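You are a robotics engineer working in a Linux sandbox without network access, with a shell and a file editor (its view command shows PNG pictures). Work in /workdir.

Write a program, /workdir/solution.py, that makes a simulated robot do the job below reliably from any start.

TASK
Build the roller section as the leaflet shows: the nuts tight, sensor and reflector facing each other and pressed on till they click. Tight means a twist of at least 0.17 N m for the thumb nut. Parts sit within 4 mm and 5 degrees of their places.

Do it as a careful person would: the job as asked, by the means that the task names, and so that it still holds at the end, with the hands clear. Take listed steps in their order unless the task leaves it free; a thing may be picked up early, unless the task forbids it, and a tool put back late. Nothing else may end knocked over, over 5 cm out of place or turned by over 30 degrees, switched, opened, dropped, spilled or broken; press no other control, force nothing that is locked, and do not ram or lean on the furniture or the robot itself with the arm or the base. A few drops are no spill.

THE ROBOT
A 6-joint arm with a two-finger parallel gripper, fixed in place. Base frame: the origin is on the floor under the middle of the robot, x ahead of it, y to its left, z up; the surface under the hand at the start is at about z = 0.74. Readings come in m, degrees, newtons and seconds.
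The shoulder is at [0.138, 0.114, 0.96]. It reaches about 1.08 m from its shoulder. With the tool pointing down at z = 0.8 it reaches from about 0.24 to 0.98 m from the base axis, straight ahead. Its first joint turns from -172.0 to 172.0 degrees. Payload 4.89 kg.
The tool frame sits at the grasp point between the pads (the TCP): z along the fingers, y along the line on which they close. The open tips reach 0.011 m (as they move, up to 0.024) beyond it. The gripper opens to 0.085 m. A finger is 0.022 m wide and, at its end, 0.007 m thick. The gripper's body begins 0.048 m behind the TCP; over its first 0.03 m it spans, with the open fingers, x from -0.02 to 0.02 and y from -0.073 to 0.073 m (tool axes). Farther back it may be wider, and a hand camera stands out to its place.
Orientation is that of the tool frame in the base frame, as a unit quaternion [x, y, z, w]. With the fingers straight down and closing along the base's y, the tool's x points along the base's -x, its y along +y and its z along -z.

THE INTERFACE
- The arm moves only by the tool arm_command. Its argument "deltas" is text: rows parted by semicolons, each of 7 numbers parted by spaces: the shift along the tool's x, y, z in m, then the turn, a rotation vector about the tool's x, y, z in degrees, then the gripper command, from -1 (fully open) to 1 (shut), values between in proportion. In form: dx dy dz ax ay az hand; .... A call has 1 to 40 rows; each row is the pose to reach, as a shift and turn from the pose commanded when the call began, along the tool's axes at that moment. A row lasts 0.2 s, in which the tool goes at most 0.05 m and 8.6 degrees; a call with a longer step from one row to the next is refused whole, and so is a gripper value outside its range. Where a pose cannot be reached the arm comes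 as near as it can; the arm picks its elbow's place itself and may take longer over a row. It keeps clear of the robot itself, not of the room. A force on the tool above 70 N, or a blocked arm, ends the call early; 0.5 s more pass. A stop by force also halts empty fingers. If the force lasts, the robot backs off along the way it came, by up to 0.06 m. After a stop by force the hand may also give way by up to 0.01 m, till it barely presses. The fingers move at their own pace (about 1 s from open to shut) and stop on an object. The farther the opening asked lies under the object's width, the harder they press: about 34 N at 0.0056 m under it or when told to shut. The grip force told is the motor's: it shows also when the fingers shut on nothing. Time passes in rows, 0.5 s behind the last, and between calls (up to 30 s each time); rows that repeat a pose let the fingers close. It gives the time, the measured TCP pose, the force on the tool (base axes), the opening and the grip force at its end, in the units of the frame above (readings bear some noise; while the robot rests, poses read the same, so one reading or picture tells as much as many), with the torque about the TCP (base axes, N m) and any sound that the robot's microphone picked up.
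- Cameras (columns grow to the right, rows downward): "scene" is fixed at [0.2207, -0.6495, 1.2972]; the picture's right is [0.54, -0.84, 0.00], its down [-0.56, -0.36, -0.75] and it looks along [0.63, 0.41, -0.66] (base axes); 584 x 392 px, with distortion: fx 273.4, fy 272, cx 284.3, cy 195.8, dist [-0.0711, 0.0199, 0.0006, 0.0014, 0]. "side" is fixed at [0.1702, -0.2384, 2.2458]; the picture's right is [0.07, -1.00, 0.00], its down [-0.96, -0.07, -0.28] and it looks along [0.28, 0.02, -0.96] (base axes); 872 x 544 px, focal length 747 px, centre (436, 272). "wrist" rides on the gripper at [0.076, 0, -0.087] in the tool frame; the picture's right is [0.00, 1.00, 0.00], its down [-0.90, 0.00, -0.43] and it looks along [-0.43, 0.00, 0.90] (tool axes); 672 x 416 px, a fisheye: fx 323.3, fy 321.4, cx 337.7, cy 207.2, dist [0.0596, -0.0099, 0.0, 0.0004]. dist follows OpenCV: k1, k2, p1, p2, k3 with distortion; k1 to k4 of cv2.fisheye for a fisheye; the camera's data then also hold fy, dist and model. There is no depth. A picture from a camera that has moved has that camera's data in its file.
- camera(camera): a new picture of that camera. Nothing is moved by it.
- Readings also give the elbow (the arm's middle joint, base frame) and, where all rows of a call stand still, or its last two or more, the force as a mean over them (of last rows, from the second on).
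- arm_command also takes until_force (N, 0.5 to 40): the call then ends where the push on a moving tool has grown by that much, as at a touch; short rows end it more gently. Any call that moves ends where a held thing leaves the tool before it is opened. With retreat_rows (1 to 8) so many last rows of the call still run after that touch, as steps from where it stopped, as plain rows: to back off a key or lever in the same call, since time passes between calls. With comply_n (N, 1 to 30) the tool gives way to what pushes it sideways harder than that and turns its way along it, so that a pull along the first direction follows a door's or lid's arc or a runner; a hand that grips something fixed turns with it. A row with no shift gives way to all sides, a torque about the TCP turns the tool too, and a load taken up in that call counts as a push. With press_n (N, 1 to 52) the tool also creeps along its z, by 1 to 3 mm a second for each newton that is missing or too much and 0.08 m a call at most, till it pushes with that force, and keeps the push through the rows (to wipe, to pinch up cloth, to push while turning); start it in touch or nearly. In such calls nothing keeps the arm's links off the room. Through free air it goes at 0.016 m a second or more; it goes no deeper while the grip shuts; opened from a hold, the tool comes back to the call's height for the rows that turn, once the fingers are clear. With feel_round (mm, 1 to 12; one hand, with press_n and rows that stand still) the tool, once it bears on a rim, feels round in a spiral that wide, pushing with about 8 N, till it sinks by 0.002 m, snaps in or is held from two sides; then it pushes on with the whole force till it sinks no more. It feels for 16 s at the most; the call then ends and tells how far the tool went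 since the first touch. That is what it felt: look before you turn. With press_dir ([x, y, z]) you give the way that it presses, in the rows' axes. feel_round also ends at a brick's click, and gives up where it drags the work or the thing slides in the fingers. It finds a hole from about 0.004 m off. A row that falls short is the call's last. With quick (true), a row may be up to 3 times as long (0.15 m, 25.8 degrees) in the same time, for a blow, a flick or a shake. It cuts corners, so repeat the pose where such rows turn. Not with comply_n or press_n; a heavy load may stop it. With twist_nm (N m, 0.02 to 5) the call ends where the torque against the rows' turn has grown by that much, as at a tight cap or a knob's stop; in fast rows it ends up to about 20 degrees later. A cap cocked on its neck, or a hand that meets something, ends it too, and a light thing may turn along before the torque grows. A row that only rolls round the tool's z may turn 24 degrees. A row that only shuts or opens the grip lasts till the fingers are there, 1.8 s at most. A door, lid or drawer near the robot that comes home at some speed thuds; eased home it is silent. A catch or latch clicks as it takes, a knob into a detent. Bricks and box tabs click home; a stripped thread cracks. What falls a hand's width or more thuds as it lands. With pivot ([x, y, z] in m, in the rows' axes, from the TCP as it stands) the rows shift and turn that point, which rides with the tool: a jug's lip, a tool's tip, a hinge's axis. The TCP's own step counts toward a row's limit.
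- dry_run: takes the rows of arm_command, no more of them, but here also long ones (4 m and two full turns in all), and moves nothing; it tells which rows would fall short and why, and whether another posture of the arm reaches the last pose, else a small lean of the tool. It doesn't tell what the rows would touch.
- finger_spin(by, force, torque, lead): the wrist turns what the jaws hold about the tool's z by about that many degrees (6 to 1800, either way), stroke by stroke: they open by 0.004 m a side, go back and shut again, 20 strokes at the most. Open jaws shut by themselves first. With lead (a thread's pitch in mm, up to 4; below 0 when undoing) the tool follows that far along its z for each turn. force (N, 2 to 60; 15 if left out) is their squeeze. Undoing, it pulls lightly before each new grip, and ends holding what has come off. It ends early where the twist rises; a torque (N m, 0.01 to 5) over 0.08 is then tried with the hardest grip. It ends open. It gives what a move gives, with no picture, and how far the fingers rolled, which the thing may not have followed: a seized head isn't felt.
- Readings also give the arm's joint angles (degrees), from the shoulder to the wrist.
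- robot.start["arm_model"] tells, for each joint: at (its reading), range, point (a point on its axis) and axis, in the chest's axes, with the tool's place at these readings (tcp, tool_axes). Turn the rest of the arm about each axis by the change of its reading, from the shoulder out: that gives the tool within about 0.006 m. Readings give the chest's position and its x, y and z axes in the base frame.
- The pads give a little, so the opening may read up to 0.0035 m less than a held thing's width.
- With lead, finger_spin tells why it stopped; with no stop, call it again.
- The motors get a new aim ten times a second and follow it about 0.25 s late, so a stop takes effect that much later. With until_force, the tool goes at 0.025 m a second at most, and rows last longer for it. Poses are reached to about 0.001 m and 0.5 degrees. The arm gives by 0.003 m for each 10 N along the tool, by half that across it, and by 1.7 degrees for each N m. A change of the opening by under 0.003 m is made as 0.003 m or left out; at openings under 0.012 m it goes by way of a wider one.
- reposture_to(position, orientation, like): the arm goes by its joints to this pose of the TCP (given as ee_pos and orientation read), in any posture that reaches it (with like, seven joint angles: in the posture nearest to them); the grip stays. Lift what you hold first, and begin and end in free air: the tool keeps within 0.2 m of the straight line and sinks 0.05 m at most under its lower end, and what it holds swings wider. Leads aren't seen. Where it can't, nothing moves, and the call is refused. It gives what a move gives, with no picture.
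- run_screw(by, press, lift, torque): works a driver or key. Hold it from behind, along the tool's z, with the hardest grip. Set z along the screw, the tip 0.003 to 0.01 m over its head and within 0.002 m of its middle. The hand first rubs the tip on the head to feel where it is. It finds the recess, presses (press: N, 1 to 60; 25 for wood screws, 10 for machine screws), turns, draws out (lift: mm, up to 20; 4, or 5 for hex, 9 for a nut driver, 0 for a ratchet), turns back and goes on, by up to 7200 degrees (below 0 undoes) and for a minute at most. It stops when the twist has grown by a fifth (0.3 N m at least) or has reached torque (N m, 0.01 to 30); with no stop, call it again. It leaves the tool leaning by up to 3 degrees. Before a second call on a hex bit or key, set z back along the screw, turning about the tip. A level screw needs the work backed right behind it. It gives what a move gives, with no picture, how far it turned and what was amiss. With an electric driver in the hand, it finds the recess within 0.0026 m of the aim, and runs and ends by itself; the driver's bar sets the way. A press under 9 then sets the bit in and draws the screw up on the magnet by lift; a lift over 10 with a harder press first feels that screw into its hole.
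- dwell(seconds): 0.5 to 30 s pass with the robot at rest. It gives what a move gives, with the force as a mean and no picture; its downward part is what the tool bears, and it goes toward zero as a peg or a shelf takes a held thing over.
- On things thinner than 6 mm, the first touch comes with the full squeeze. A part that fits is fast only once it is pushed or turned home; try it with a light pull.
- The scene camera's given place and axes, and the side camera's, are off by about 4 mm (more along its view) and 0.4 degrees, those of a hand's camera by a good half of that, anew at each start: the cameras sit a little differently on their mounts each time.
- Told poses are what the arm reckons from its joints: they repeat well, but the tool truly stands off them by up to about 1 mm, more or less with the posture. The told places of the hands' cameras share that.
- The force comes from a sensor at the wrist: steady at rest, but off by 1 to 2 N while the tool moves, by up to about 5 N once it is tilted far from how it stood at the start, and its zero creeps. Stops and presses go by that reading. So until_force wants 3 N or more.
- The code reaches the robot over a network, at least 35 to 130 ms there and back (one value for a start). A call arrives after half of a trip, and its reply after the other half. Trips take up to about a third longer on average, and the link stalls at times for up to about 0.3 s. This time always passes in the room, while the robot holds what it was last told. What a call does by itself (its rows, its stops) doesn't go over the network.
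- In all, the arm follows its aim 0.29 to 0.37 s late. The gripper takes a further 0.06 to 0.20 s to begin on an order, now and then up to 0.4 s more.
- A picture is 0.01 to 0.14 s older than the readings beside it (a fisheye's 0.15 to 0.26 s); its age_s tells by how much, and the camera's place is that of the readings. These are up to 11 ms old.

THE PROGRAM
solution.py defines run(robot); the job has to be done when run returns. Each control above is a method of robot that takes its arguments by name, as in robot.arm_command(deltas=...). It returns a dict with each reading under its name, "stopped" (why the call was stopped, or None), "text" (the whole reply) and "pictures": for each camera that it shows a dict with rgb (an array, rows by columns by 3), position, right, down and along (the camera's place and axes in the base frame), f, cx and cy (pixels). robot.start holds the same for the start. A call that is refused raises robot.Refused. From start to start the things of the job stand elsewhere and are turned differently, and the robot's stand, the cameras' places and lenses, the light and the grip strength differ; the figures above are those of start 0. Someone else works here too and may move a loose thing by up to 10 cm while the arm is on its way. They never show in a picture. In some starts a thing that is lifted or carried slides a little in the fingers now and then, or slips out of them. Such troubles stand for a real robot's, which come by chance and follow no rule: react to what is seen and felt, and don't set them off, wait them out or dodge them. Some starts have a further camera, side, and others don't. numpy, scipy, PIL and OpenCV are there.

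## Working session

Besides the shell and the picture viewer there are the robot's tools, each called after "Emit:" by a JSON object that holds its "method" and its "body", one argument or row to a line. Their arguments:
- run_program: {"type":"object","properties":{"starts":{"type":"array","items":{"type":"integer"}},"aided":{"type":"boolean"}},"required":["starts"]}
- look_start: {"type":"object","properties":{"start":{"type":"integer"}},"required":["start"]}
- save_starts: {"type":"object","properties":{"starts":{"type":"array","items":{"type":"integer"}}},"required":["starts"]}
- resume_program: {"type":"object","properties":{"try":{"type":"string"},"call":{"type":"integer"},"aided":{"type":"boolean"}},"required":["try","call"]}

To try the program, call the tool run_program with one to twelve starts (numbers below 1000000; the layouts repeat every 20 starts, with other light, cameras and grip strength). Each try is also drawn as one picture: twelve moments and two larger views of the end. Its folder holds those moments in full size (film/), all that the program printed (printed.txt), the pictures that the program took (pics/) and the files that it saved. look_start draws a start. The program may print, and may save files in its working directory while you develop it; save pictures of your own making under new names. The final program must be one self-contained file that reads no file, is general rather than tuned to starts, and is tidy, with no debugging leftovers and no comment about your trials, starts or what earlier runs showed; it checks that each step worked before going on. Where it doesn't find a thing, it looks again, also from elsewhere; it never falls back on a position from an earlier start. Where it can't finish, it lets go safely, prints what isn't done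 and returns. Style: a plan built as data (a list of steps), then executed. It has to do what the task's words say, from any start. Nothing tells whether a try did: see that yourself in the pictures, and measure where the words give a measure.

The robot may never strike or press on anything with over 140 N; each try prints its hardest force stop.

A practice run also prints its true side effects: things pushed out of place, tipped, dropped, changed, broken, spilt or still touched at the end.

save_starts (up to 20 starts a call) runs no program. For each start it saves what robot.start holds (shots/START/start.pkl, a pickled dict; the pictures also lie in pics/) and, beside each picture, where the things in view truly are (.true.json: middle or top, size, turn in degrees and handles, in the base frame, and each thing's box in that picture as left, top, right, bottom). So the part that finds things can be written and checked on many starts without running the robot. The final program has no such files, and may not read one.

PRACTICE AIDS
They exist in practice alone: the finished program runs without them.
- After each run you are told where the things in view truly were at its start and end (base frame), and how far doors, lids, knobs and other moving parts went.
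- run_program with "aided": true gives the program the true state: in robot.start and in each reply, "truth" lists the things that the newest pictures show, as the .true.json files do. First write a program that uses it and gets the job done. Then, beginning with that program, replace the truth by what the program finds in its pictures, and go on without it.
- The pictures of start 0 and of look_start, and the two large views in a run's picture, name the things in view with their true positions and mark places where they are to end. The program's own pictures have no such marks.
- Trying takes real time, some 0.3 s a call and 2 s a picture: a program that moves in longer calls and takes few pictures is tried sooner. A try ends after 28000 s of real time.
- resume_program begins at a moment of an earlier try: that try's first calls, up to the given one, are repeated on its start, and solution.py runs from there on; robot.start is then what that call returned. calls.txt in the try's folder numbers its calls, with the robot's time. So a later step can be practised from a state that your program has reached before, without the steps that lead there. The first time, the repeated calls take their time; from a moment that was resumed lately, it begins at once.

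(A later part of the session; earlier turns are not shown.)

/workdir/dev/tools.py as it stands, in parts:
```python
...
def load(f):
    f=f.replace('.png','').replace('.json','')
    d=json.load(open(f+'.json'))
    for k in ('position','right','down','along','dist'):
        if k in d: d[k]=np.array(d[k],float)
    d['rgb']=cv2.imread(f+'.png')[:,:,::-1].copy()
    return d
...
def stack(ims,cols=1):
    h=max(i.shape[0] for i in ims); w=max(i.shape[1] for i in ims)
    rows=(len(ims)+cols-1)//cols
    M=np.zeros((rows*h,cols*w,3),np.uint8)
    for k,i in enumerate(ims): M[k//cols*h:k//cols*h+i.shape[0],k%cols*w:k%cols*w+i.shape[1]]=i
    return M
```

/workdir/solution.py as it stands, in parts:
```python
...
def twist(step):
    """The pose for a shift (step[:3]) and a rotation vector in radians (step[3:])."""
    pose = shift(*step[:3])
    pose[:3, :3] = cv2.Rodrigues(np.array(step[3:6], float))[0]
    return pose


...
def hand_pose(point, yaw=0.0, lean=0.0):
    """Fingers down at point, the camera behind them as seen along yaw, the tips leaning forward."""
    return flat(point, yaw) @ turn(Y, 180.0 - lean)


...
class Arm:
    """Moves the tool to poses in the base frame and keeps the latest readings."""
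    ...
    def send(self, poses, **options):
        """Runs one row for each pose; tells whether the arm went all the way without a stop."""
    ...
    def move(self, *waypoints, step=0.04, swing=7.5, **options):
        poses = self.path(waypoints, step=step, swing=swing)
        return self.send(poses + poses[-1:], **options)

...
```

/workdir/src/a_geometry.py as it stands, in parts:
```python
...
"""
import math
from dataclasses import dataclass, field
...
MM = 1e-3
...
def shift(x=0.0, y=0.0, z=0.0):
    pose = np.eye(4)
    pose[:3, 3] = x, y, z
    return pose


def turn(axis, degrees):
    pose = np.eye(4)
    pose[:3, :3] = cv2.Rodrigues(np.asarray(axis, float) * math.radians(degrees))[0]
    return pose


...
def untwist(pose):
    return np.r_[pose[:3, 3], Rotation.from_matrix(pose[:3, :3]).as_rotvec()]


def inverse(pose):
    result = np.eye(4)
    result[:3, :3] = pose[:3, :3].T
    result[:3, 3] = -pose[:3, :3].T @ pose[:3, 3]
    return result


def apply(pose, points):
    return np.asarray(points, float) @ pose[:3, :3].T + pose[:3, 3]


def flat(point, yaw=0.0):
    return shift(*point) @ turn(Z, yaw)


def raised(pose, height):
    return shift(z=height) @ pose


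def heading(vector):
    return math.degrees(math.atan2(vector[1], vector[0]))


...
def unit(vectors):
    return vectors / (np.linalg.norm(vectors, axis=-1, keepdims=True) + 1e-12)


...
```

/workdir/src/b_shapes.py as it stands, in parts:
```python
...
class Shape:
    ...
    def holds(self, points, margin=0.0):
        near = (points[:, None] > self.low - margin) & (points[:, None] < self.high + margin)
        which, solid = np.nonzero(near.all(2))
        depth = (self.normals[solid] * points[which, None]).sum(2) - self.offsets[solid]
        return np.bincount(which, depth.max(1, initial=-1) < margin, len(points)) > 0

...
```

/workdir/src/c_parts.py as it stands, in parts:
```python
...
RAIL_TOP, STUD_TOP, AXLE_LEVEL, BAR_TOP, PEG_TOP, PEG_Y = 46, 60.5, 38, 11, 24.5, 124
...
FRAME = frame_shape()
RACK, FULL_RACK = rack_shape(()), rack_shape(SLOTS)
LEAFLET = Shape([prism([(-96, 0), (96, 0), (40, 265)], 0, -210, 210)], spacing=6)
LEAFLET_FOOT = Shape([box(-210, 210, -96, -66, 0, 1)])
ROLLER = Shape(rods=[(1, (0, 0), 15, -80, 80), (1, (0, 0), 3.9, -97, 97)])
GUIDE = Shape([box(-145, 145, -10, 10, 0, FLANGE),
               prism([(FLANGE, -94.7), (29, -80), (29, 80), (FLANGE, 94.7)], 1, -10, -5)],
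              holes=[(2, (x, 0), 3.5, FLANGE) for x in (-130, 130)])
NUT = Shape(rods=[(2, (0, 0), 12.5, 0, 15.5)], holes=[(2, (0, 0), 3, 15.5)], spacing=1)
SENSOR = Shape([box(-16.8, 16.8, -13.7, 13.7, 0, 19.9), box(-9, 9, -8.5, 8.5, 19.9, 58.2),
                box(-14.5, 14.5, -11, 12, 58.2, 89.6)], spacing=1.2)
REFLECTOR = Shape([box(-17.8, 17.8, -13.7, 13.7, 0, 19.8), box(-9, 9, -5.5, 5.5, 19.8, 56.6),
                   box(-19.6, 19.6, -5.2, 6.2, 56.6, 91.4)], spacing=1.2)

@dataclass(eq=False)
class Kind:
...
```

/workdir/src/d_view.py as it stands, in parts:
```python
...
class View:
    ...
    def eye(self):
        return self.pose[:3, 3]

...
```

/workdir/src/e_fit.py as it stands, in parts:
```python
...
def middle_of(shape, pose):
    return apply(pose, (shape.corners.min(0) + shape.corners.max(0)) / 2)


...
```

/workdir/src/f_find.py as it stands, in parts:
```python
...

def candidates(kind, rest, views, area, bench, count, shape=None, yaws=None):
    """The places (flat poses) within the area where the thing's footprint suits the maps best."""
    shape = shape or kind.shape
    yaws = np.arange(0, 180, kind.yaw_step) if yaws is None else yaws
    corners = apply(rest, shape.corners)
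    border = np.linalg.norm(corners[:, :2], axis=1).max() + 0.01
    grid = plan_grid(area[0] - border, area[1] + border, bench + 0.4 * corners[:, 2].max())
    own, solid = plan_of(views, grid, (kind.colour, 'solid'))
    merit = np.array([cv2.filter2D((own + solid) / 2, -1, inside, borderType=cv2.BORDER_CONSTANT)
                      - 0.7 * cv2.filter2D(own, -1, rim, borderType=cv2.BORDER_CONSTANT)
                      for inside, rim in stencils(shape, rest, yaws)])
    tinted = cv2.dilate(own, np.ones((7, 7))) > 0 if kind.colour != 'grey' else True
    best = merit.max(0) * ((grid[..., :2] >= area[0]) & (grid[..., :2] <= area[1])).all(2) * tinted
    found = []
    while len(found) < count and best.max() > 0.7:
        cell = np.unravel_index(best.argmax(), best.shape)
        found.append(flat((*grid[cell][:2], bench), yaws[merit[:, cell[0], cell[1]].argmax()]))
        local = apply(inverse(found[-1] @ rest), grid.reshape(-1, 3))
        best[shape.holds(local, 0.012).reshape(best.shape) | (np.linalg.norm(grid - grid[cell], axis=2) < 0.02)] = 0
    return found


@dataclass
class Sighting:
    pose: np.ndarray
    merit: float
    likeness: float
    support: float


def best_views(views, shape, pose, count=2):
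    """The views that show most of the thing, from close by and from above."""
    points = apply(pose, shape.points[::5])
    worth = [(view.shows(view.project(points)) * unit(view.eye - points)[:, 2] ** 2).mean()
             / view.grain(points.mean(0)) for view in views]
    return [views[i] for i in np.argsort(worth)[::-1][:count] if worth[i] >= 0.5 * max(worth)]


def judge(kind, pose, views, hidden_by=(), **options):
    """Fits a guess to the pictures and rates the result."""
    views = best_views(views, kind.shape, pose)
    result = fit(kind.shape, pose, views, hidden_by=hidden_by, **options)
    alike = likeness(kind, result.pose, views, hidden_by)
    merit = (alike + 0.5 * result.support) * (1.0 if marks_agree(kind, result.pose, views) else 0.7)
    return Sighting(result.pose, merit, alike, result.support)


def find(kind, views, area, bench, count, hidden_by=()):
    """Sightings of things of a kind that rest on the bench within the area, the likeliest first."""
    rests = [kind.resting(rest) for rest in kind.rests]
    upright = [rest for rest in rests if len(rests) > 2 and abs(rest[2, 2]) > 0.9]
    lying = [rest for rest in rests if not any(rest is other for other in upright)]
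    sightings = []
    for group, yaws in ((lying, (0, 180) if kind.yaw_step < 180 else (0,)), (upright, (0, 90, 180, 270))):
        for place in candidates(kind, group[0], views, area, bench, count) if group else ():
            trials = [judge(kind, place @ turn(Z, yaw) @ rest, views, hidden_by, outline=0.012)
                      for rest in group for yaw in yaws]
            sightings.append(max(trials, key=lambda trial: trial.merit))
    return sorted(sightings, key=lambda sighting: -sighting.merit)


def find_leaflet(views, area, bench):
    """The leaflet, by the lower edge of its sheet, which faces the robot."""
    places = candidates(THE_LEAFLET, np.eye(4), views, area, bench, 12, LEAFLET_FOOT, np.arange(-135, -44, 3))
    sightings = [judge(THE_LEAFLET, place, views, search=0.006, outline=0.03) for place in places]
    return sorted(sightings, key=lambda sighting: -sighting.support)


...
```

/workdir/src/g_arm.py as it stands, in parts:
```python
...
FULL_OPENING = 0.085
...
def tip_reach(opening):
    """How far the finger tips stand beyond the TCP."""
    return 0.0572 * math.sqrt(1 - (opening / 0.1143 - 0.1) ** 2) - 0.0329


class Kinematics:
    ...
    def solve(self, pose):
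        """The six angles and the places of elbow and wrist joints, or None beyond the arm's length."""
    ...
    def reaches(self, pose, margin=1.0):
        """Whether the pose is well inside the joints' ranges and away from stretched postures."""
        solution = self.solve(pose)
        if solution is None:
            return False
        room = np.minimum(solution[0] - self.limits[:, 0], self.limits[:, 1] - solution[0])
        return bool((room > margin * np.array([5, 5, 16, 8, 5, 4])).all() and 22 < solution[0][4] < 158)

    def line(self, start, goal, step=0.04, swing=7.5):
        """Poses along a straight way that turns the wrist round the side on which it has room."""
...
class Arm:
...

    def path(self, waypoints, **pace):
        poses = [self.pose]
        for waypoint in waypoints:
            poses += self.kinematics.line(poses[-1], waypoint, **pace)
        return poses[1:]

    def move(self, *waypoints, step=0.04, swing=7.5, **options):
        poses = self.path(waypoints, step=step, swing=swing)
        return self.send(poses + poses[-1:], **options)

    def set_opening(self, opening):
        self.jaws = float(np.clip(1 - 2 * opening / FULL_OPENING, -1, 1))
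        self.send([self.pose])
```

```bash
cd /workdir; cat $(ls -d runs/* | tail -1)/trace.txt
```

```text
move [ 0.   -0.7  -0.2  -0.24 -0.08 -0.16]
 again [-0.3   0.3  -0.3   0.16  0.16  0.32]
 again [ 0.6   0.    0.6  -0.24 -0.08 -0.16]
 again [-0.6   0.4   0.    0.24  0.24 -0.16]
 dither [-0.2  -0.5  -0.1   0.16 -0.32  0.16]
 dither [ 0.4   0.4   0.2  -0.41  0.57 -0.16]
 dither [ 0.4   0.7   0.2   0.16 -0.32 -0.16]
 down [ 0.2  -0.4  -1.    0.24 -0.24  0.32]
 up [-0.2   0.3   0.9  -0.08  0.24 -0.16]
 down guarded [ 0.    0.2  -0.4  -0.08  0.24 -0.16]
 up [-0.6   0.    0.6   0.16 -0.16 -0.16]
 step 0.0003 [1. 0. 0.] [-0.2  0.  -0.1  0.   0.   0. ]
 step 0.0003 [0. 1. 0.] [ 0.  -0.3  0.   0.   0.   0. ]
 step 0.0006 [1. 0. 0.] [ 0.3  0.4 -0.9  0.   0.   0. ]
 step 0.0006 [0. 1. 0.] [ 0.  -0.6  0.   0.   0.   0. ]
 step 0.001 [1. 0. 0.] [-0.2  0.7  0.   0.   0.   0. ]
 step 0.001 [0. 1. 0.] [ 0.9 -0.6  0.1  0.   0.   0. ]
 step 0.002 [1. 0. 0.] [-0.6 -0.2  0.8  0.   0.   0. ]
 step 0.002 [0. 1. 0.] [-0.3  0.5  0.2  0.   0.   0. ]
 turn 0.1 [ 0.  -0.1  0.  -0.  -0.   0.1]
 turn 0.2 [ 0.   0.   0.  -0.  -0.   0.2]
 turn 0.5 [ 0.    0.    0.    0.08 -0.08  0.01]
 turn -0.2 [ 0.   0.   0.   0.   0.  -0.2]
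move [-0.5   0.6  -0.6   0.    0.    0.02]
 again [-0.1  -0.3   0.4  -0.01 -0.11  0.02]
 again [ 1.2   0.2  -0.5  -0.01 -0.11  0.02]
 again [-0.7   0.5   0.4  -0.01 -0.11  0.02]
 dither [ 0.   -0.3   0.1  -0.2   0.36  0.02]
 dither [ 0.1   0.1  -0.2   0.3  -0.49  0.02]
 dither [-0.1   0.6  -0.4  -0.01 -0.11  0.02]
 down [-0.3  -0.3   0.1  -0.01 -0.11  0.02]
 up [ 0.5   0.    0.6  -0.2   0.36  0.02]
 down guarded [ 0.1   0.1  -0.2   0.    0.    0.02]
 up [-0.6  -0.3   0.1   0.    0.    0.02]
 step 0.0003 [1. 0. 0.] [-0.3  0.  -0.2  0.   0.   0. ]
 step 0.0003 [0. 1. 0.] [1.  0.3 0.  0.  0.  0. ]
 step 0.0006 [1. 0. 0.] [-0.6  0.   0.   0.   0.   0. ]
 step 0.0006 [0. 1. 0.] [ 0.  -0.6  0.   0.   0.   0. ]
 step 0.001 [1. 0. 0.] [-0.2  0.4 -0.1  0.   0.   0. ]
 step 0.001 [0. 1. 0.] [0.2 0.3 0.1 0.  0.  0. ]
 step 0.002 [1. 0. 0.] [ 0.2  0.2 -0.3  0.   0.   0. ]
 step 0.002 [0. 1. 0.] [ 0.3 -0.7  0.2  0.   0.   0. ]
 turn 0.1 [0.  0.  0.  0.  0.  0.1]
 turn 0.2 [ 0.    0.    0.    0.    0.   -0.37]
 turn 0.5 [0.   0.   0.   0.   0.   0.03]
 turn -0.2 [ 0.   0.   0.   0.   0.  -0.2]
move [ 2.2  -1.1  -1.    0.24  0.1   0.55]
 again [-0.1   0.3   0.3  -0.24 -0.1  -0.34]
 again [-0.1   0.3   0.3  -0.15 -0.18  0.14]
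 again [ 0.1   0.1  -0.9   0.31  0.19  0.14]
 dither [-0.5   0.    0.3  -0.07 -0.09 -0.34]
 dither [ 0.8  -0.3  -0.2   0.31  0.19  0.55]
 dither [-0.7  -0.1  -0.2  -0.15 -0.18 -0.51]
 down [ 0.2   0.6   0.   -0.15 -0.18 -0.02]
 up [ 0.8   0.    0.   -0.19  0.31  0.55]
 down guarded [ 0.1  -0.3   0.3   0.1  -0.24 -0.18]
 up [-0.3  -0.2  -0.2  -0.26  0.22 -0.18]
 step 0.0003 [1. 0. 0.] [-0.2  0.1 -0.1  0.   0.   0. ]
 step 0.0003 [0. 1. 0.] [ 0.  -0.3  0.   0.   0.   0. ]
 step 0.0006 [1. 0. 0.] [0.4 0.4 0.2 0.  0.  0. ]
 step 0.0006 [0. 1. 0.] [ 0.  -0.6  0.   0.   0.   0. ]
 step 0.001 [1. 0. 0.] [-0.2  0.5  0.1  0.   0.   0. ]
 step 0.001 [0. 1. 0.] [0.1 0.3 0.1 0.  0.  0. ]
 step 0.002 [1. 0. 0.] [-0.4 -0.2 -0.2  0.   0.   0. ]
 step 0.002 [0. 1. 0.] [-0.2  0.3  0.2  0.   0.   0. ]
 turn 0.1 [ 0.   0.  -0.1  0.   0.   0.1]
 turn 0.2 [0.  0.  0.  0.  0.  0.2]
 turn 0.5 [ 0.7   0.2  -0.1   0.    0.   -0.31]
 turn -0.2 [ 0.   0.  -0.1 -0.  -0.  -0.2]
```

```bash
cd /workdir; cat > dev/e3.py <<'E'

def run(robot):
    import pickle
    a = Arm(robot)
    rng = np.random.default_rng(1)
    out = []
    for x, y, yaw in [(0.6, -0.1, 0), (0.7, -0.2, 55)]:
        g = hand_pose((x, y, 0.92), yaw)
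        a.move(g, g, g)
        for k in range(110):
            t = g @ twist(np.r_[rng.uniform(-1, 1, 3) * 0.002, rng.uniform(-1, 1, 3) * 0.012])
            p0 = a.pose
            a.send([t] * (1 if k % 2 else 3))
            out.append((g, p0, t, a.pose, a.reply['joint angles']))
    pickle.dump(out, open('q.pkl', 'wb'))
E
cat src/*.py dev/e3.py > solution.py
```

```text
(no output)
```

Emit:
{"method": "run_program", "body": {
  "starts": [0]
}}

```text
start 0: the program ran to its end; ended at 247 s after 222 calls; force stops 0; side effects: none; picture: runs/007_start0/film.png
truly, at the start (base frame, m): roller frame middle [0.565, -0.156, 0.77], turned -92.0 degrees; steel roller middle [0.58, 0.264, 0.764], turned -90.0 degrees; steel roller middle [0.58, 0.114, 0.764], turned -90.0 degrees; steel roller middle [0.58, 0.066, 0.764], turned -90.0 degrees; brake roller middle [0.58, 0.214, 0.764], turned -90.0 degrees; steel roller middle [0.58, 0.164, 0.764], turned -90.0 degrees; side guide middle [0.577, -0.389, 0.755], turned 174.0 degrees; side guide middle [0.707, -0.493, 0.755], turned 171.0 degrees; thumb nut middle [0.567, -0.562, 0.748], turned -151.0 degrees; thumb nut middle [0.502, -0.625, 0.748], turned 27.0 degrees; thumb nut middle [0.776, -0.244, 0.748], turned -84.0 degrees; thumb nut middle [0.675, -0.616, 0.748], turned 6.0 degrees; beam sensor middle [0.833, -0.613, 0.754], turned 148.0 degrees; reflector middle [0.467, -0.505, 0.751], turned -134.0 degrees
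truly, at the end (base frame, m): roller frame middle [0.565, -0.156, 0.77], turned -92.0 degrees; steel roller middle [0.58, 0.264, 0.764], turned -90.0 degrees; steel roller middle [0.58, 0.114, 0.764], turned -90.0 degrees; steel roller middle [0.58, 0.066, 0.764], turned -90.0 degrees; brake roller middle [0.58, 0.214, 0.764], turned -90.0 degrees; steel roller middle [0.58, 0.164, 0.764], turned -90.0 degrees; side guide middle [0.577, -0.389, 0.755], turned 174.0 degrees; side guide middle [0.707, -0.493, 0.755], turned 171.0 degrees; thumb nut middle [0.567, -0.562, 0.748], turned -151.0 degrees; thumb nut middle [0.502, -0.625, 0.748], turned 27.0 degrees; thumb nut middle [0.776, -0.244, 0.748], turned -84.0 degrees; thumb nut middle [0.675, -0.616, 0.748], turned 6.0 degrees; beam sensor middle [0.833, -0.613, 0.754], turned 148.0 degrees; reflector middle [0.467, -0.505, 0.751], turned -134.0 degrees; leaflet middle [0.96, -0.163, 0.873], turned -103.0 degrees
```

```bash
cd /workdir/dev; cat > plot.py <<'E'
import numpy as np,cv2
def scatter(x,y,title='',size=330,lim=None,im=None,col=(0,0,0),line=False):
    x=np.asarray(x,float);y=np.asarray(y,float)
    if im is None: im=np.full((size,size,3),255,np.uint8)
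    x0,x1,y0,y1=lim or (x.min(),x.max(),y.min(),y.max())
    f=lambda a,b:(int(15+(a-x0)/(x1-x0+1e-12)*(im.shape[1]-30)),int(im.shape[0]-15-(b-y0)/(y1-y0+1e-12)*(im.shape[0]-35)))
    cv2.line(im,f(0,y0),f(0,y1),(200,200,200));cv2.line(im,f(x0,0),f(x1,0),(200,200,200))
    for a,b in zip(x,y): cv2.circle(im,f(a,b),2,col,-1)
    if title: cv2.putText(im,'%s x[%.2f,%.2f] y[%.2f,%.2f]'%(title,x0,x1,y0,y1),(3,12),0,0.38,(255,0,0),1)
    cv2.rectangle(im,(0,0),(im.shape[1]-1,im.shape[0]-1),(0,0,0))
    return im
E
python3 - <<'E'
from core import *
from plot import *
D=pickle.load(open(sorted(glob.glob('../runs/*'))[-1]+'/q.pkl','rb'))
ims=[]
S=np.r_[[1e3]*3,[57.3]*3]
for part in (D[:110],D[110:]):
    req=np.array([untwist(inverse(p0)@t) for g,p0,t,p,_ in part])*S; got=np.array([untwist(inverse(p0)@p) for g,p0,t,p,_ in part])*S
    ra=np.array([np.r_[t[:3,3]-g[:3,3],untwist(t@inverse(g))[3:]] for g,p0,t,p,_ in part])*S; ga=np.array([np.r_[p[:3,3]-g[:3,3],untwist(p@inverse(g))[3:]] for g,p0,t,p,_ in part])*S
    for i in (0,2,3,5): ims.append(scatter(req[:,i],got[:,i],'d%d'%i))
    for i in (0,2,3,5): ims.append(scatter(ra[:,i],ga[:,i],'abs%d'%i))
    print((got-req).std(0))
cv2.imwrite('../v/a.png',stack(ims,4))
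E
```

```text
[0.4234 0.3699 0.4425 0.2166 0.189  0.2004]
[0.4065 0.3567 0.3774 0.195  0.2014 0.204 ]
```

View /workdir/v/a.png

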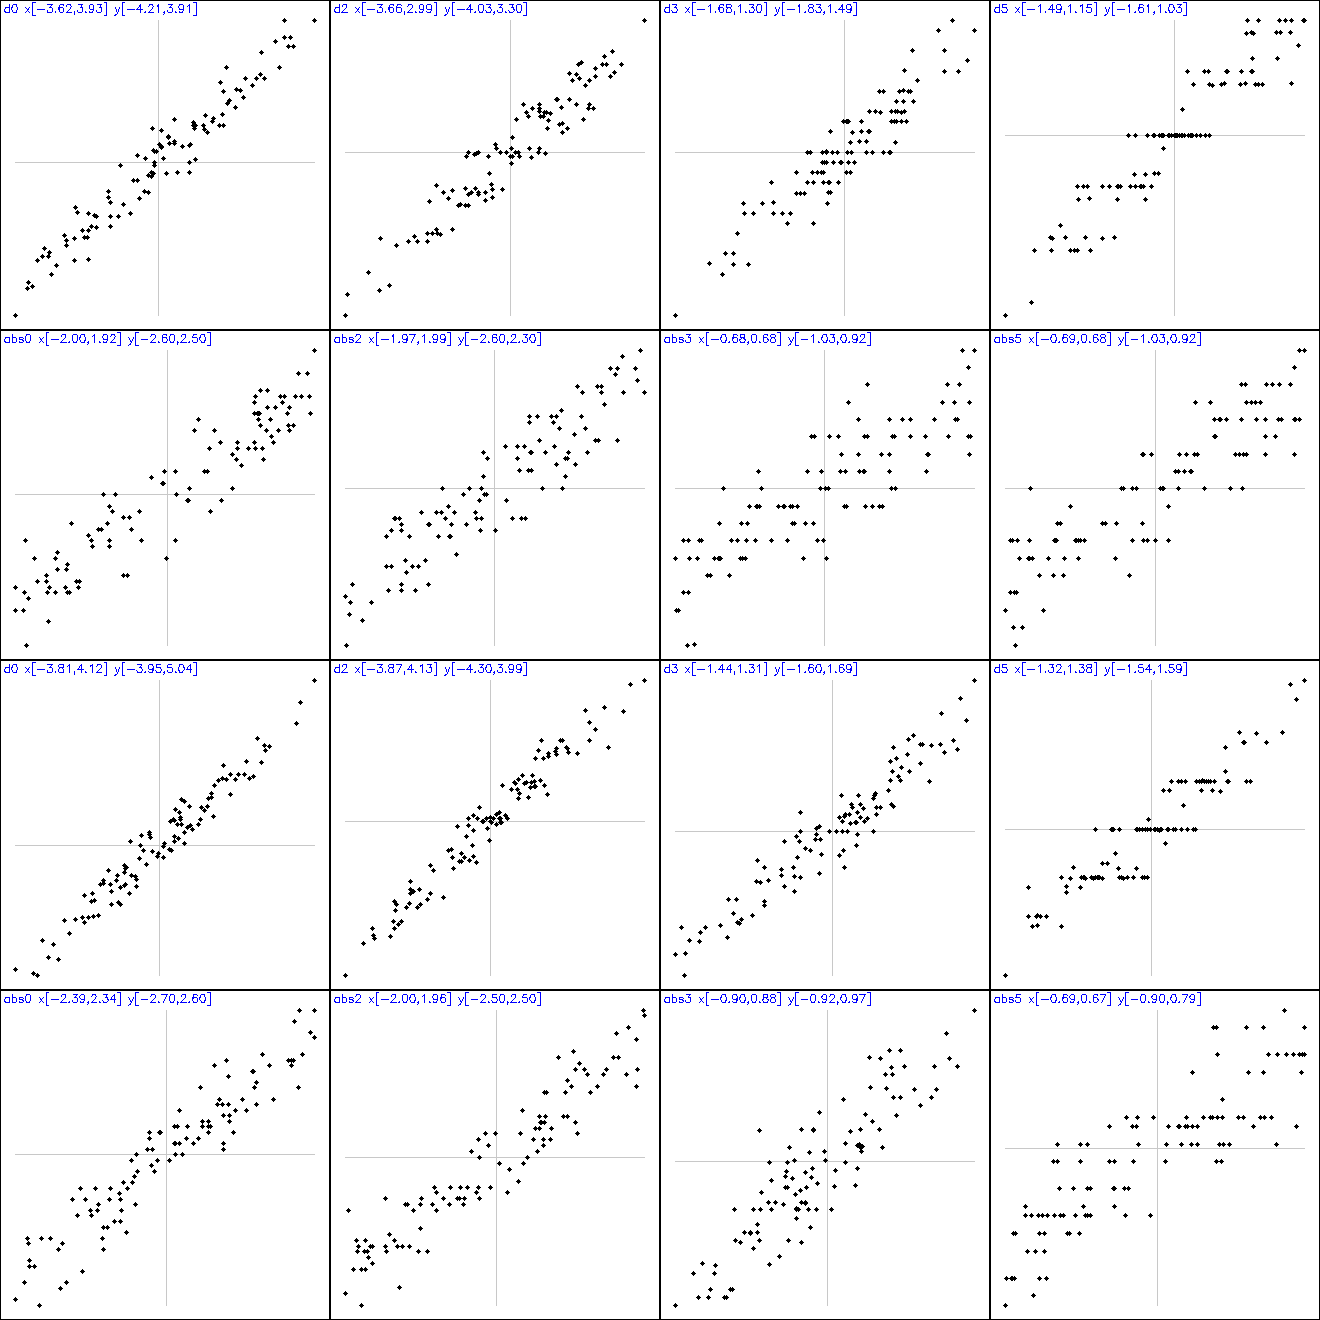

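```bash
cd /workdir/dev; python3 - <<'E'
from core import *
from plot import *
D=pickle.load(open(sorted(glob.glob('../runs/007*'))[-1]+'/q.pkl','rb'))
ims=[]
S=np.r_[[1e3]*3,[57.3]*3]
for part in (D[:110],D[110:]):
    C=part[0][1].copy(); E=[]
    for g,p0,t,p,_ in part:
        C=C@inverse(p0)@t; E.append(untwist(inverse(C)@p)*S)
    E=np.array(E); print(E.std(0),E.max(0)-E.min(0))
    got=np.array([np.r_[p[:3,3]-p0[:3,3],untwist(p@inverse(p0))[3:]] for g,p0,t,p,_ in part])*S
    for i,j in ((0,1),(0,2),(1,2),(3,4)): ims.append(scatter(got[:,i],got[:,j],'d%d%d'%(i,j)))
    for i in (0,2,3,5): ims.append(scatter(np.arange(len(E)),E[:,i],'E%d'%i))
    J=np.array([d[4] for d in part]); print(np.diff(J,axis=0)[:12])
cv2.imwrite('../v/a.png',stack(ims,4))
E
```

```text
[0.278  0.2609 0.3061 0.1437 0.1308 0.1445] [1.3194 1.362  1.4662 0.655  0.675  0.664 ]
[[-0.6  0.3  0.  -0.2 -0.8 -0.6  0. ]
 [ 0.3 -0.2  0.   0.2  0.7 -0.1 -0.3]
 [ 0.   0.5  0.  -0.2 -0.1  0.4  0.5]
 [-0.2 -0.8  0.   0.8  0.4 -0.4  0.3]
 [ 0.2  0.7  0.  -0.7 -0.3  0.9 -0.2]
 [ 0.   0.1  0.  -0.6 -0.9 -0.9  0. ]
 [-0.2 -0.3  0.   0.7  0.7  0.3 -0.2]
 [ 0.4  0.1  0.   0.   0.6  0.3  0.4]
 [-0.1  0.1  0.  -0.3 -0.5  0.4 -0.6]
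 [-0.1  0.2  0.  -0.3 -0.5 -0.3 -0.6]
 [ 0.3 -0.3  0.   0.9  1.6  0.1  0.8]
 [-0.5 -0.1  0.  -0.4 -1.7 -0.8  0. ]]
[0.2974 0.287  0.3233 0.1302 0.141  0.14  ] [1.4547 1.4353 1.4233 0.6832 0.7365 0.6025]
[[-0.3  0.   0.   0.   0.1 -1.1 -0.3]
 [ 0.2 -0.4  0.   0.4  0.4  0.2  0.2]
 [ 0.  -0.2  0.   0.9  1.4  0.4  0. ]
 [ 0.2  0.3  0.  -0.7 -0.6  0.5 -0.3]
 [-0.4 -0.2  0.   0.3  0.2 -1.2  0.6]
 [ 0.3  0.   0.  -0.1 -0.1  1.2 -1.2]
 [-0.3  0.3  0.  -1.  -1.9 -1.4  1. ]
 [ 0.4  0.3  0.  -0.2  0.1  1.2 -0.2]
 [-0.2 -0.2  0.   0.1  0.1 -0.5  0.4]
 [ 0.2  0.   0.   0.6  0.8  0.7  0.2]
 [-0.3 -0.1  0.   0.2  0.7 -1.1 -0.8]
 [-0.3  0.1  0.  -0.9 -1.9  0.  -0.3]]
```

View /workdir/v/a.png

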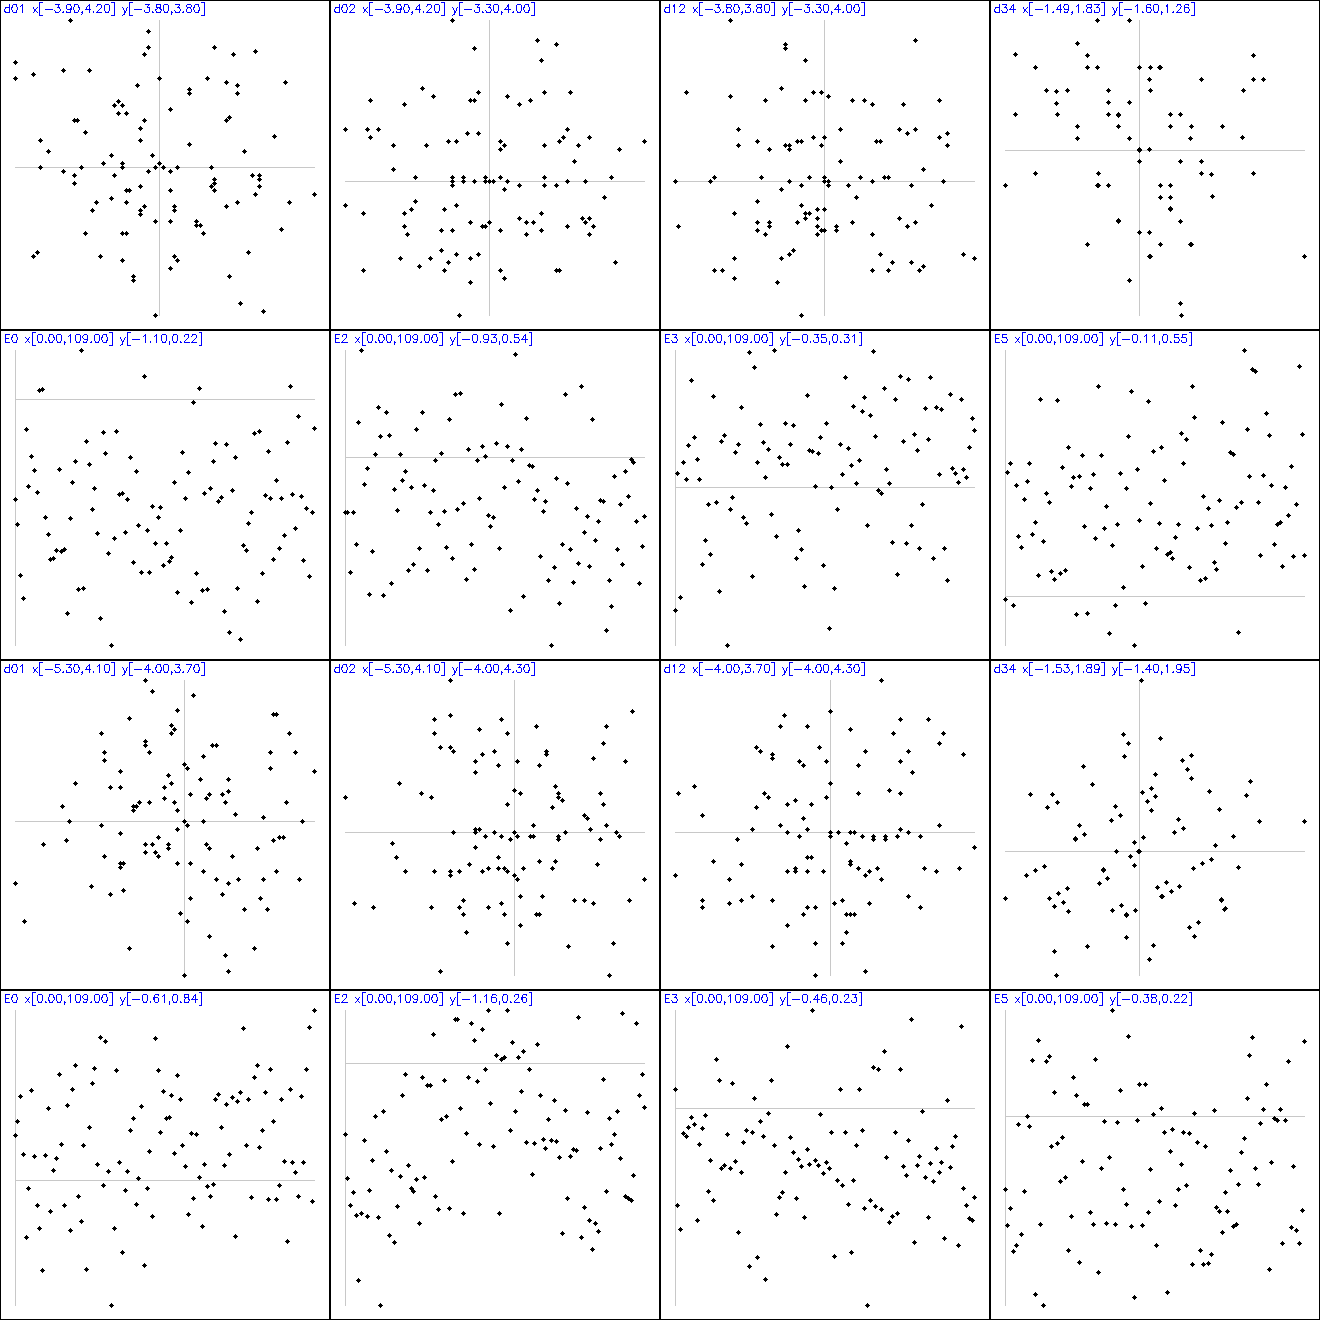

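```bash
cd /workdir; python3 - <<'E'
s=open('src/g_arm.py').read()
s=s[:s.index('    def path(self')]+'''    def path(self, waypoints, **pace):
        poses = [self.pose]
        for waypoint in waypoints:
            poses += self.kinematics.line(poses[-1], waypoint, **pace)
        return poses[1:]

    def move(self, *waypoints, step=0.04, swing=7.5, **options):
        poses = self.path(waypoints, step=step, swing=swing)
        return self.send(poses + poses[-1:] * 2, **options)

    def feel(self, way, force):
        """Goes slowly by that shift; tells whether it got there without a touch."""
        count = math.ceil(np.linalg.norm(way) / 0.002)
        return self.send([shift(*way * k / count) @ self.pose for k in range(1, count + 1)], until_force=force)

    def settle(self, goal, within, degrees, point=np.zeros(3)):
        """Brings a point of the tool to its place at the goal pose, closer than the arm's own steps do.

        Those steps vary a little in size, so that each small swing out and back ends somewhere else.
        """
        for _ in range(24):
            askew = np.degrees(untwist(goal @ inverse(self.pose))[3:])
            miss = apply(goal, point) - apply(self.pose, point)
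            if abs(askew[2]) > degrees or np.linalg.norm(askew[:2]) > 0.55:
                target, swing = goal, goal @ turn(Z, 1.0)
            elif np.linalg.norm(miss[:2]) > within or abs(miss[2]) > 1.2 * MM:
                target = shift(*miss) @ self.pose
                swing = shift(1.5 * MM, 1.5 * MM) @ target
            else:
                return
            self.send([swing, target, target])

    def set_opening(self, opening):
        self.jaws = float(np.clip(1 - 2 * opening / FULL_OPENING, -1, 1))
        self.send([self.pose])
'''
open('src/g_arm.py','w').write(s)

s=open('src/c_parts.py').read()
s=s[:s.index('@dataclass(eq=False)')]+'''@dataclass
class Site:
    """Where a part can be gripped: a point and a line across it (its own axes), with sizes in mm."""
    point: tuple
    across: np.ndarray
    width: float
    depth: float
    cost: float = 0.0
    floor: float = 2.0


@dataclass(eq=False)
class Kind:
    """A kind of thing: its drawing, its colour, the ways it can rest and the faces that tell them apart."""
    name: str
    shape: Shape
    colour: str
    rests: tuple = (np.eye(4),)
    yaw_step: float = 3.0
    marks: tuple = ()
    sites: tuple = ()

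    def resting(self, rest):
        """Its pose when it rests that way with its middle over the origin."""
        corners = apply(rest, self.shape.corners)
        middle = (corners.min(0) + corners.max(0)) / 2
        return shift(-middle[0], -middle[1], -corners[:, 2].min()) @ rest


def post_kind(name, shape, colour, face, tilts, head, foot):
    """Sensor and reflector: a head on a foot. Tilts tell how it lies on its faces and on its sides."""
    rests = (np.eye(4), turn(X, 180), turn(X, tilts[0]), turn(X, -tilts[1]),
             turn(X, tilts[2]) @ turn(Z, 90), turn(X, tilts[2]) @ turn(Z, -90))
    marks = tuple(((0, side * head[1] / 2, 74), side * Y, colour, side != face) for side in (1, -1))
    sites = (Site((0, 0.5, 70), X, head[0], 9), Site((0, 0.5, 70), Y, head[1], 9, 3),
             Site((0, 0, 10), X, foot[0], 9, 20), Site((0, 0, 10), Y, foot[1], 9, 20))
    return Kind(name, shape, colour, rests, 10.0, marks, sites)


THE_FRAME = Kind('frame', FRAME, 'grey',
                 marks=tuple(((0, side * PEG_Y, PEG_TOP), Z, 'yellow', side > 0) for side in (1, -1)))
THE_RACK = Kind('rack', FULL_RACK, 'solid')
THE_LEAFLET = Kind('leaflet', LEAFLET, 'solid')
ROLLER_SITES = tuple(Site((0, y, 0), X, 30, 12, abs(y)) for y in (0, -25, 25))
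BRAKE_ROLLER = Kind('brake roller', ROLLER, 'green', sites=ROLLER_SITES)
STEEL_ROLLER = Kind('steel roller', ROLLER, 'grey', sites=ROLLER_SITES)
SIDE_GUIDE = Kind('side guide', GUIDE, 'blue', (np.eye(4), turn(X, 90)), 2.0,
                  sites=tuple(Site((x, -7.5, 19), Y, 5, 10, abs(x) / 2, 8) for x in (0, -30, 30, -55, 55)))
THUMB_NUT = Kind('thumb nut', NUT, 'dark', yaw_step=180.0,
                 sites=tuple(Site((0, 0, 8), turn(Z, yaw)[:3, 0], 25, 5.5) for yaw in range(0, 180, 15)))
BEAM_SENSOR = post_kind('sensor', SENSOR, 'yellow', -1, (90, 91.4, 91.9), (29, 23), (34, 28))
THE_REFLECTOR = post_kind('reflector', REFLECTOR, 'red', 1, (96.5, 96, 88), (39, 11.4), (36, 28))
'''
open('src/c_parts.py','w').write(s)

s=open('src/f_find.py').read()
s=s.replace("def candidates(kind, rest, views, area, bench, count, shape=None, yaws=None):","def candidates(kind, rest, views, area, bench, count, taken=(), shape=None, yaws=None):")
s=s.replace('''    found = []
    while''','''    for other, place in taken:
        best[best > 0.7] *= ~other.holds(apply(inverse(place), grid[best > 0.7]), 0.004)
    found = []
    while''')
s=s.replace("area, bench, count) if group","area, bench, count, hidden_by) if group")
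s=s.replace("views, area, bench, 12, LEAFLET_FOOT,","views, area + (0.15, 0), bench, 12, (), LEAFLET_FOOT,\n                       ")
open('src/f_find.py','w').write(s)
E
cat > src/h_scene.py <<'E'


# ---------------------------------------------------------------- what stands where, and what the hand clears

def block_points(x, y, z, pitch):
    """Points on the surface of a block given by its three ranges (mm)."""
    axes = [np.linspace(low, high, 1 + math.ceil((high - low) / pitch)) for low, high in (x, y, z)]
    points = np.stack(np.meshgrid(*axes), -1).reshape(-1, 3)
    return points[((points == points.min(0)) | (points == points.max(0))).any(1)] * MM


BALL = unit(block_points((-1, 1), (-1, 1), (-1, 1), 0.5))
HAND_BODY = np.vstack([block_points((-20, 20), (-63, 63), (-78, -48), 12),
                       block_points((-38, 38), (-48, 48), (-150, -78), 14),
                       block_points((38, 98), (-28, 28), (-120, -70), 12),
                       block_points((-42, 42), (-42, 42), (-240, -150), 22)])


def finger_points(opening):
    tip, inner = tip_reach(opening) / MM, opening / 2 / MM
    finger = np.vstack([block_points((-11, 11), (inner, inner + 7.5), (tip - 14, tip), 5),
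                        block_points((-11, 11), (inner, inner + 14), (tip - 36, tip - 14), 7),
                        block_points((-14, 14), (inner, inner + 31), (-70, tip - 36), 10)])
    return np.vstack([finger, finger * (1, -1, 1)])


@dataclass(eq=False)
class Part:
    kind: Kind
    pose: np.ndarray

    @property
    def middle(self):
        return middle_of(self.kind.shape, self.pose)


@dataclass
class Grip:
    """A tool pose at which to shut the fingers on a part, and the part's pose in the tool's axes then."""
    pose: np.ndarray
    held: np.ndarray
    width: float
    opening: float
    lean: float
    roll: float
    cost: float


def grips_on(part, level, leans, rolls):
    """Ways to grip a part where it rests, leaning about the line between the pads or rolled across it."""
    for site in part.kind.sites:
        across, point = part.pose[:3, :3] @ site.across, apply(part.pose, np.array(site.point) * MM)
        if abs(across[2]) > 0.2:
            continue
        width = site.width * MM
        opening = width + (0.010 if part.kind.shape is ROLLER else 0.015)
        for side, lean, roll in itertools.product((-90, 90), leans, rolls):
            square = hand_pose(point, heading(across) + side, lean)
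            pose = flat(point, heading(across) + side) @ turn(X, roll) @ turn(Y, 180 - lean)
            corner = 0.011 * abs(pose[2, 0]) + (opening / 2 + 0.007) * abs(pose[2, 1])
            depth = min(site.depth * MM, (point[2] - level - site.floor * MM - corner) / -pose[2, 2])
            back = shift(z=depth - tip_reach(width))
            cost = site.cost + 0.5 * abs(lean) + 1.5 * abs(roll)
            yield Grip(pose @ back, inverse(square @ back) @ part.pose, width, opening, lean, roll, cost)


@dataclass
class Scene:
    kinematics: Kinematics
    level: float = 0.74
    frame: np.ndarray = None
    fixtures: list = field(default_factory=list)
    loose: list = field(default_factory=list)
    fitted: list = field(default_factory=list)

    def assembly(self):
        """The parts that sit on the frame, as shapes with poses."""
        return [(kind.shape, self.frame @ seat) for kind, seat in self.fitted]

    def obstacles(self, without=None):
        frame = [] if self.frame is None else [(FRAME, self.frame)] + self.assembly()
        return frame + self.fixtures + [(part.kind.shape, part.pose) for part in self.loose if part is not without]

    def touches(self, points, margin, without=None):
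        low, high = points.min(0) - margin, points.max(0) + margin
        for shape, pose in self.obstacles(without):
            corners = apply(pose, shape.corners)
            if (corners.max(0) > low).all() and (corners.min(0) < high).all():
                near = points[points[:, 2] < corners[:, 2].max() + margin]
                if shape.holds(apply(inverse(pose), near), margin).any():
                    return True
        return False

    def admits(self, pose, opening, margin, without=None, load=None):
        """Whether the arm reaches the pose with its fingers and load that far from all things."""
        if not self.kinematics.reaches(pose):
            return False
        wrist = self.kinematics.solve(pose)[1][1:]
        body = np.vstack([apply(pose, HAND_BODY), (wrist[:, None] + 0.06 * BALL).reshape(-1, 3)])
        ends = apply(pose, finger_points(opening) if load is None else np.vstack([finger_points(opening), load]))
        return (body[:, 2].min() > self.level + 0.015 and ends[:, 2].min() > self.level + margin - 0.004
                and not self.touches(ends, margin, without) and not self.touches(body, max(margin, 0.012), without))

    def route(self, start, goal, opening, load=None):
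        """Waypoints from one pose in free air to another, no higher than they have to be."""
        inward = unit((self.kinematics.base - (start[:3, 3] + goal[:3, 3]) / 2) * (1, 1, 0))
        lowest = min(start[2, 3], goal[2, 3])
        for margin, height, detour in itertools.product((0.018, 0.008), np.arange(0, 0.32, 0.02), (0, 0.08, 0.16)):
            ends = [raised(pose, max(0, lowest + height - pose[2, 3])) for pose in (start, goal)]
            line = self.kinematics.line(*ends)
            waypoints = [ends[0], shift(*inward * detour) @ line[len(line) // 2], ends[1]] if detour else ends
            poses = [pose for a, b in zip(waypoints, waypoints[1:]) for pose in self.kinematics.line(a, b, 0.02)]
            risers = self.kinematics.line(start, ends[0], 0.02) + self.kinematics.line(ends[1], goal, 0.02)
            if (all(self.admits(pose, opening, margin, load=load) for pose in poses)
                    and all(self.admits(pose, opening, 0.002, load=load) for pose in risers)):
                return waypoints + [goal]
        return None
E
sed -i 's/^import math$/import itertools\nimport math/' src/a_geometry.py
```

```text
(no output)
```

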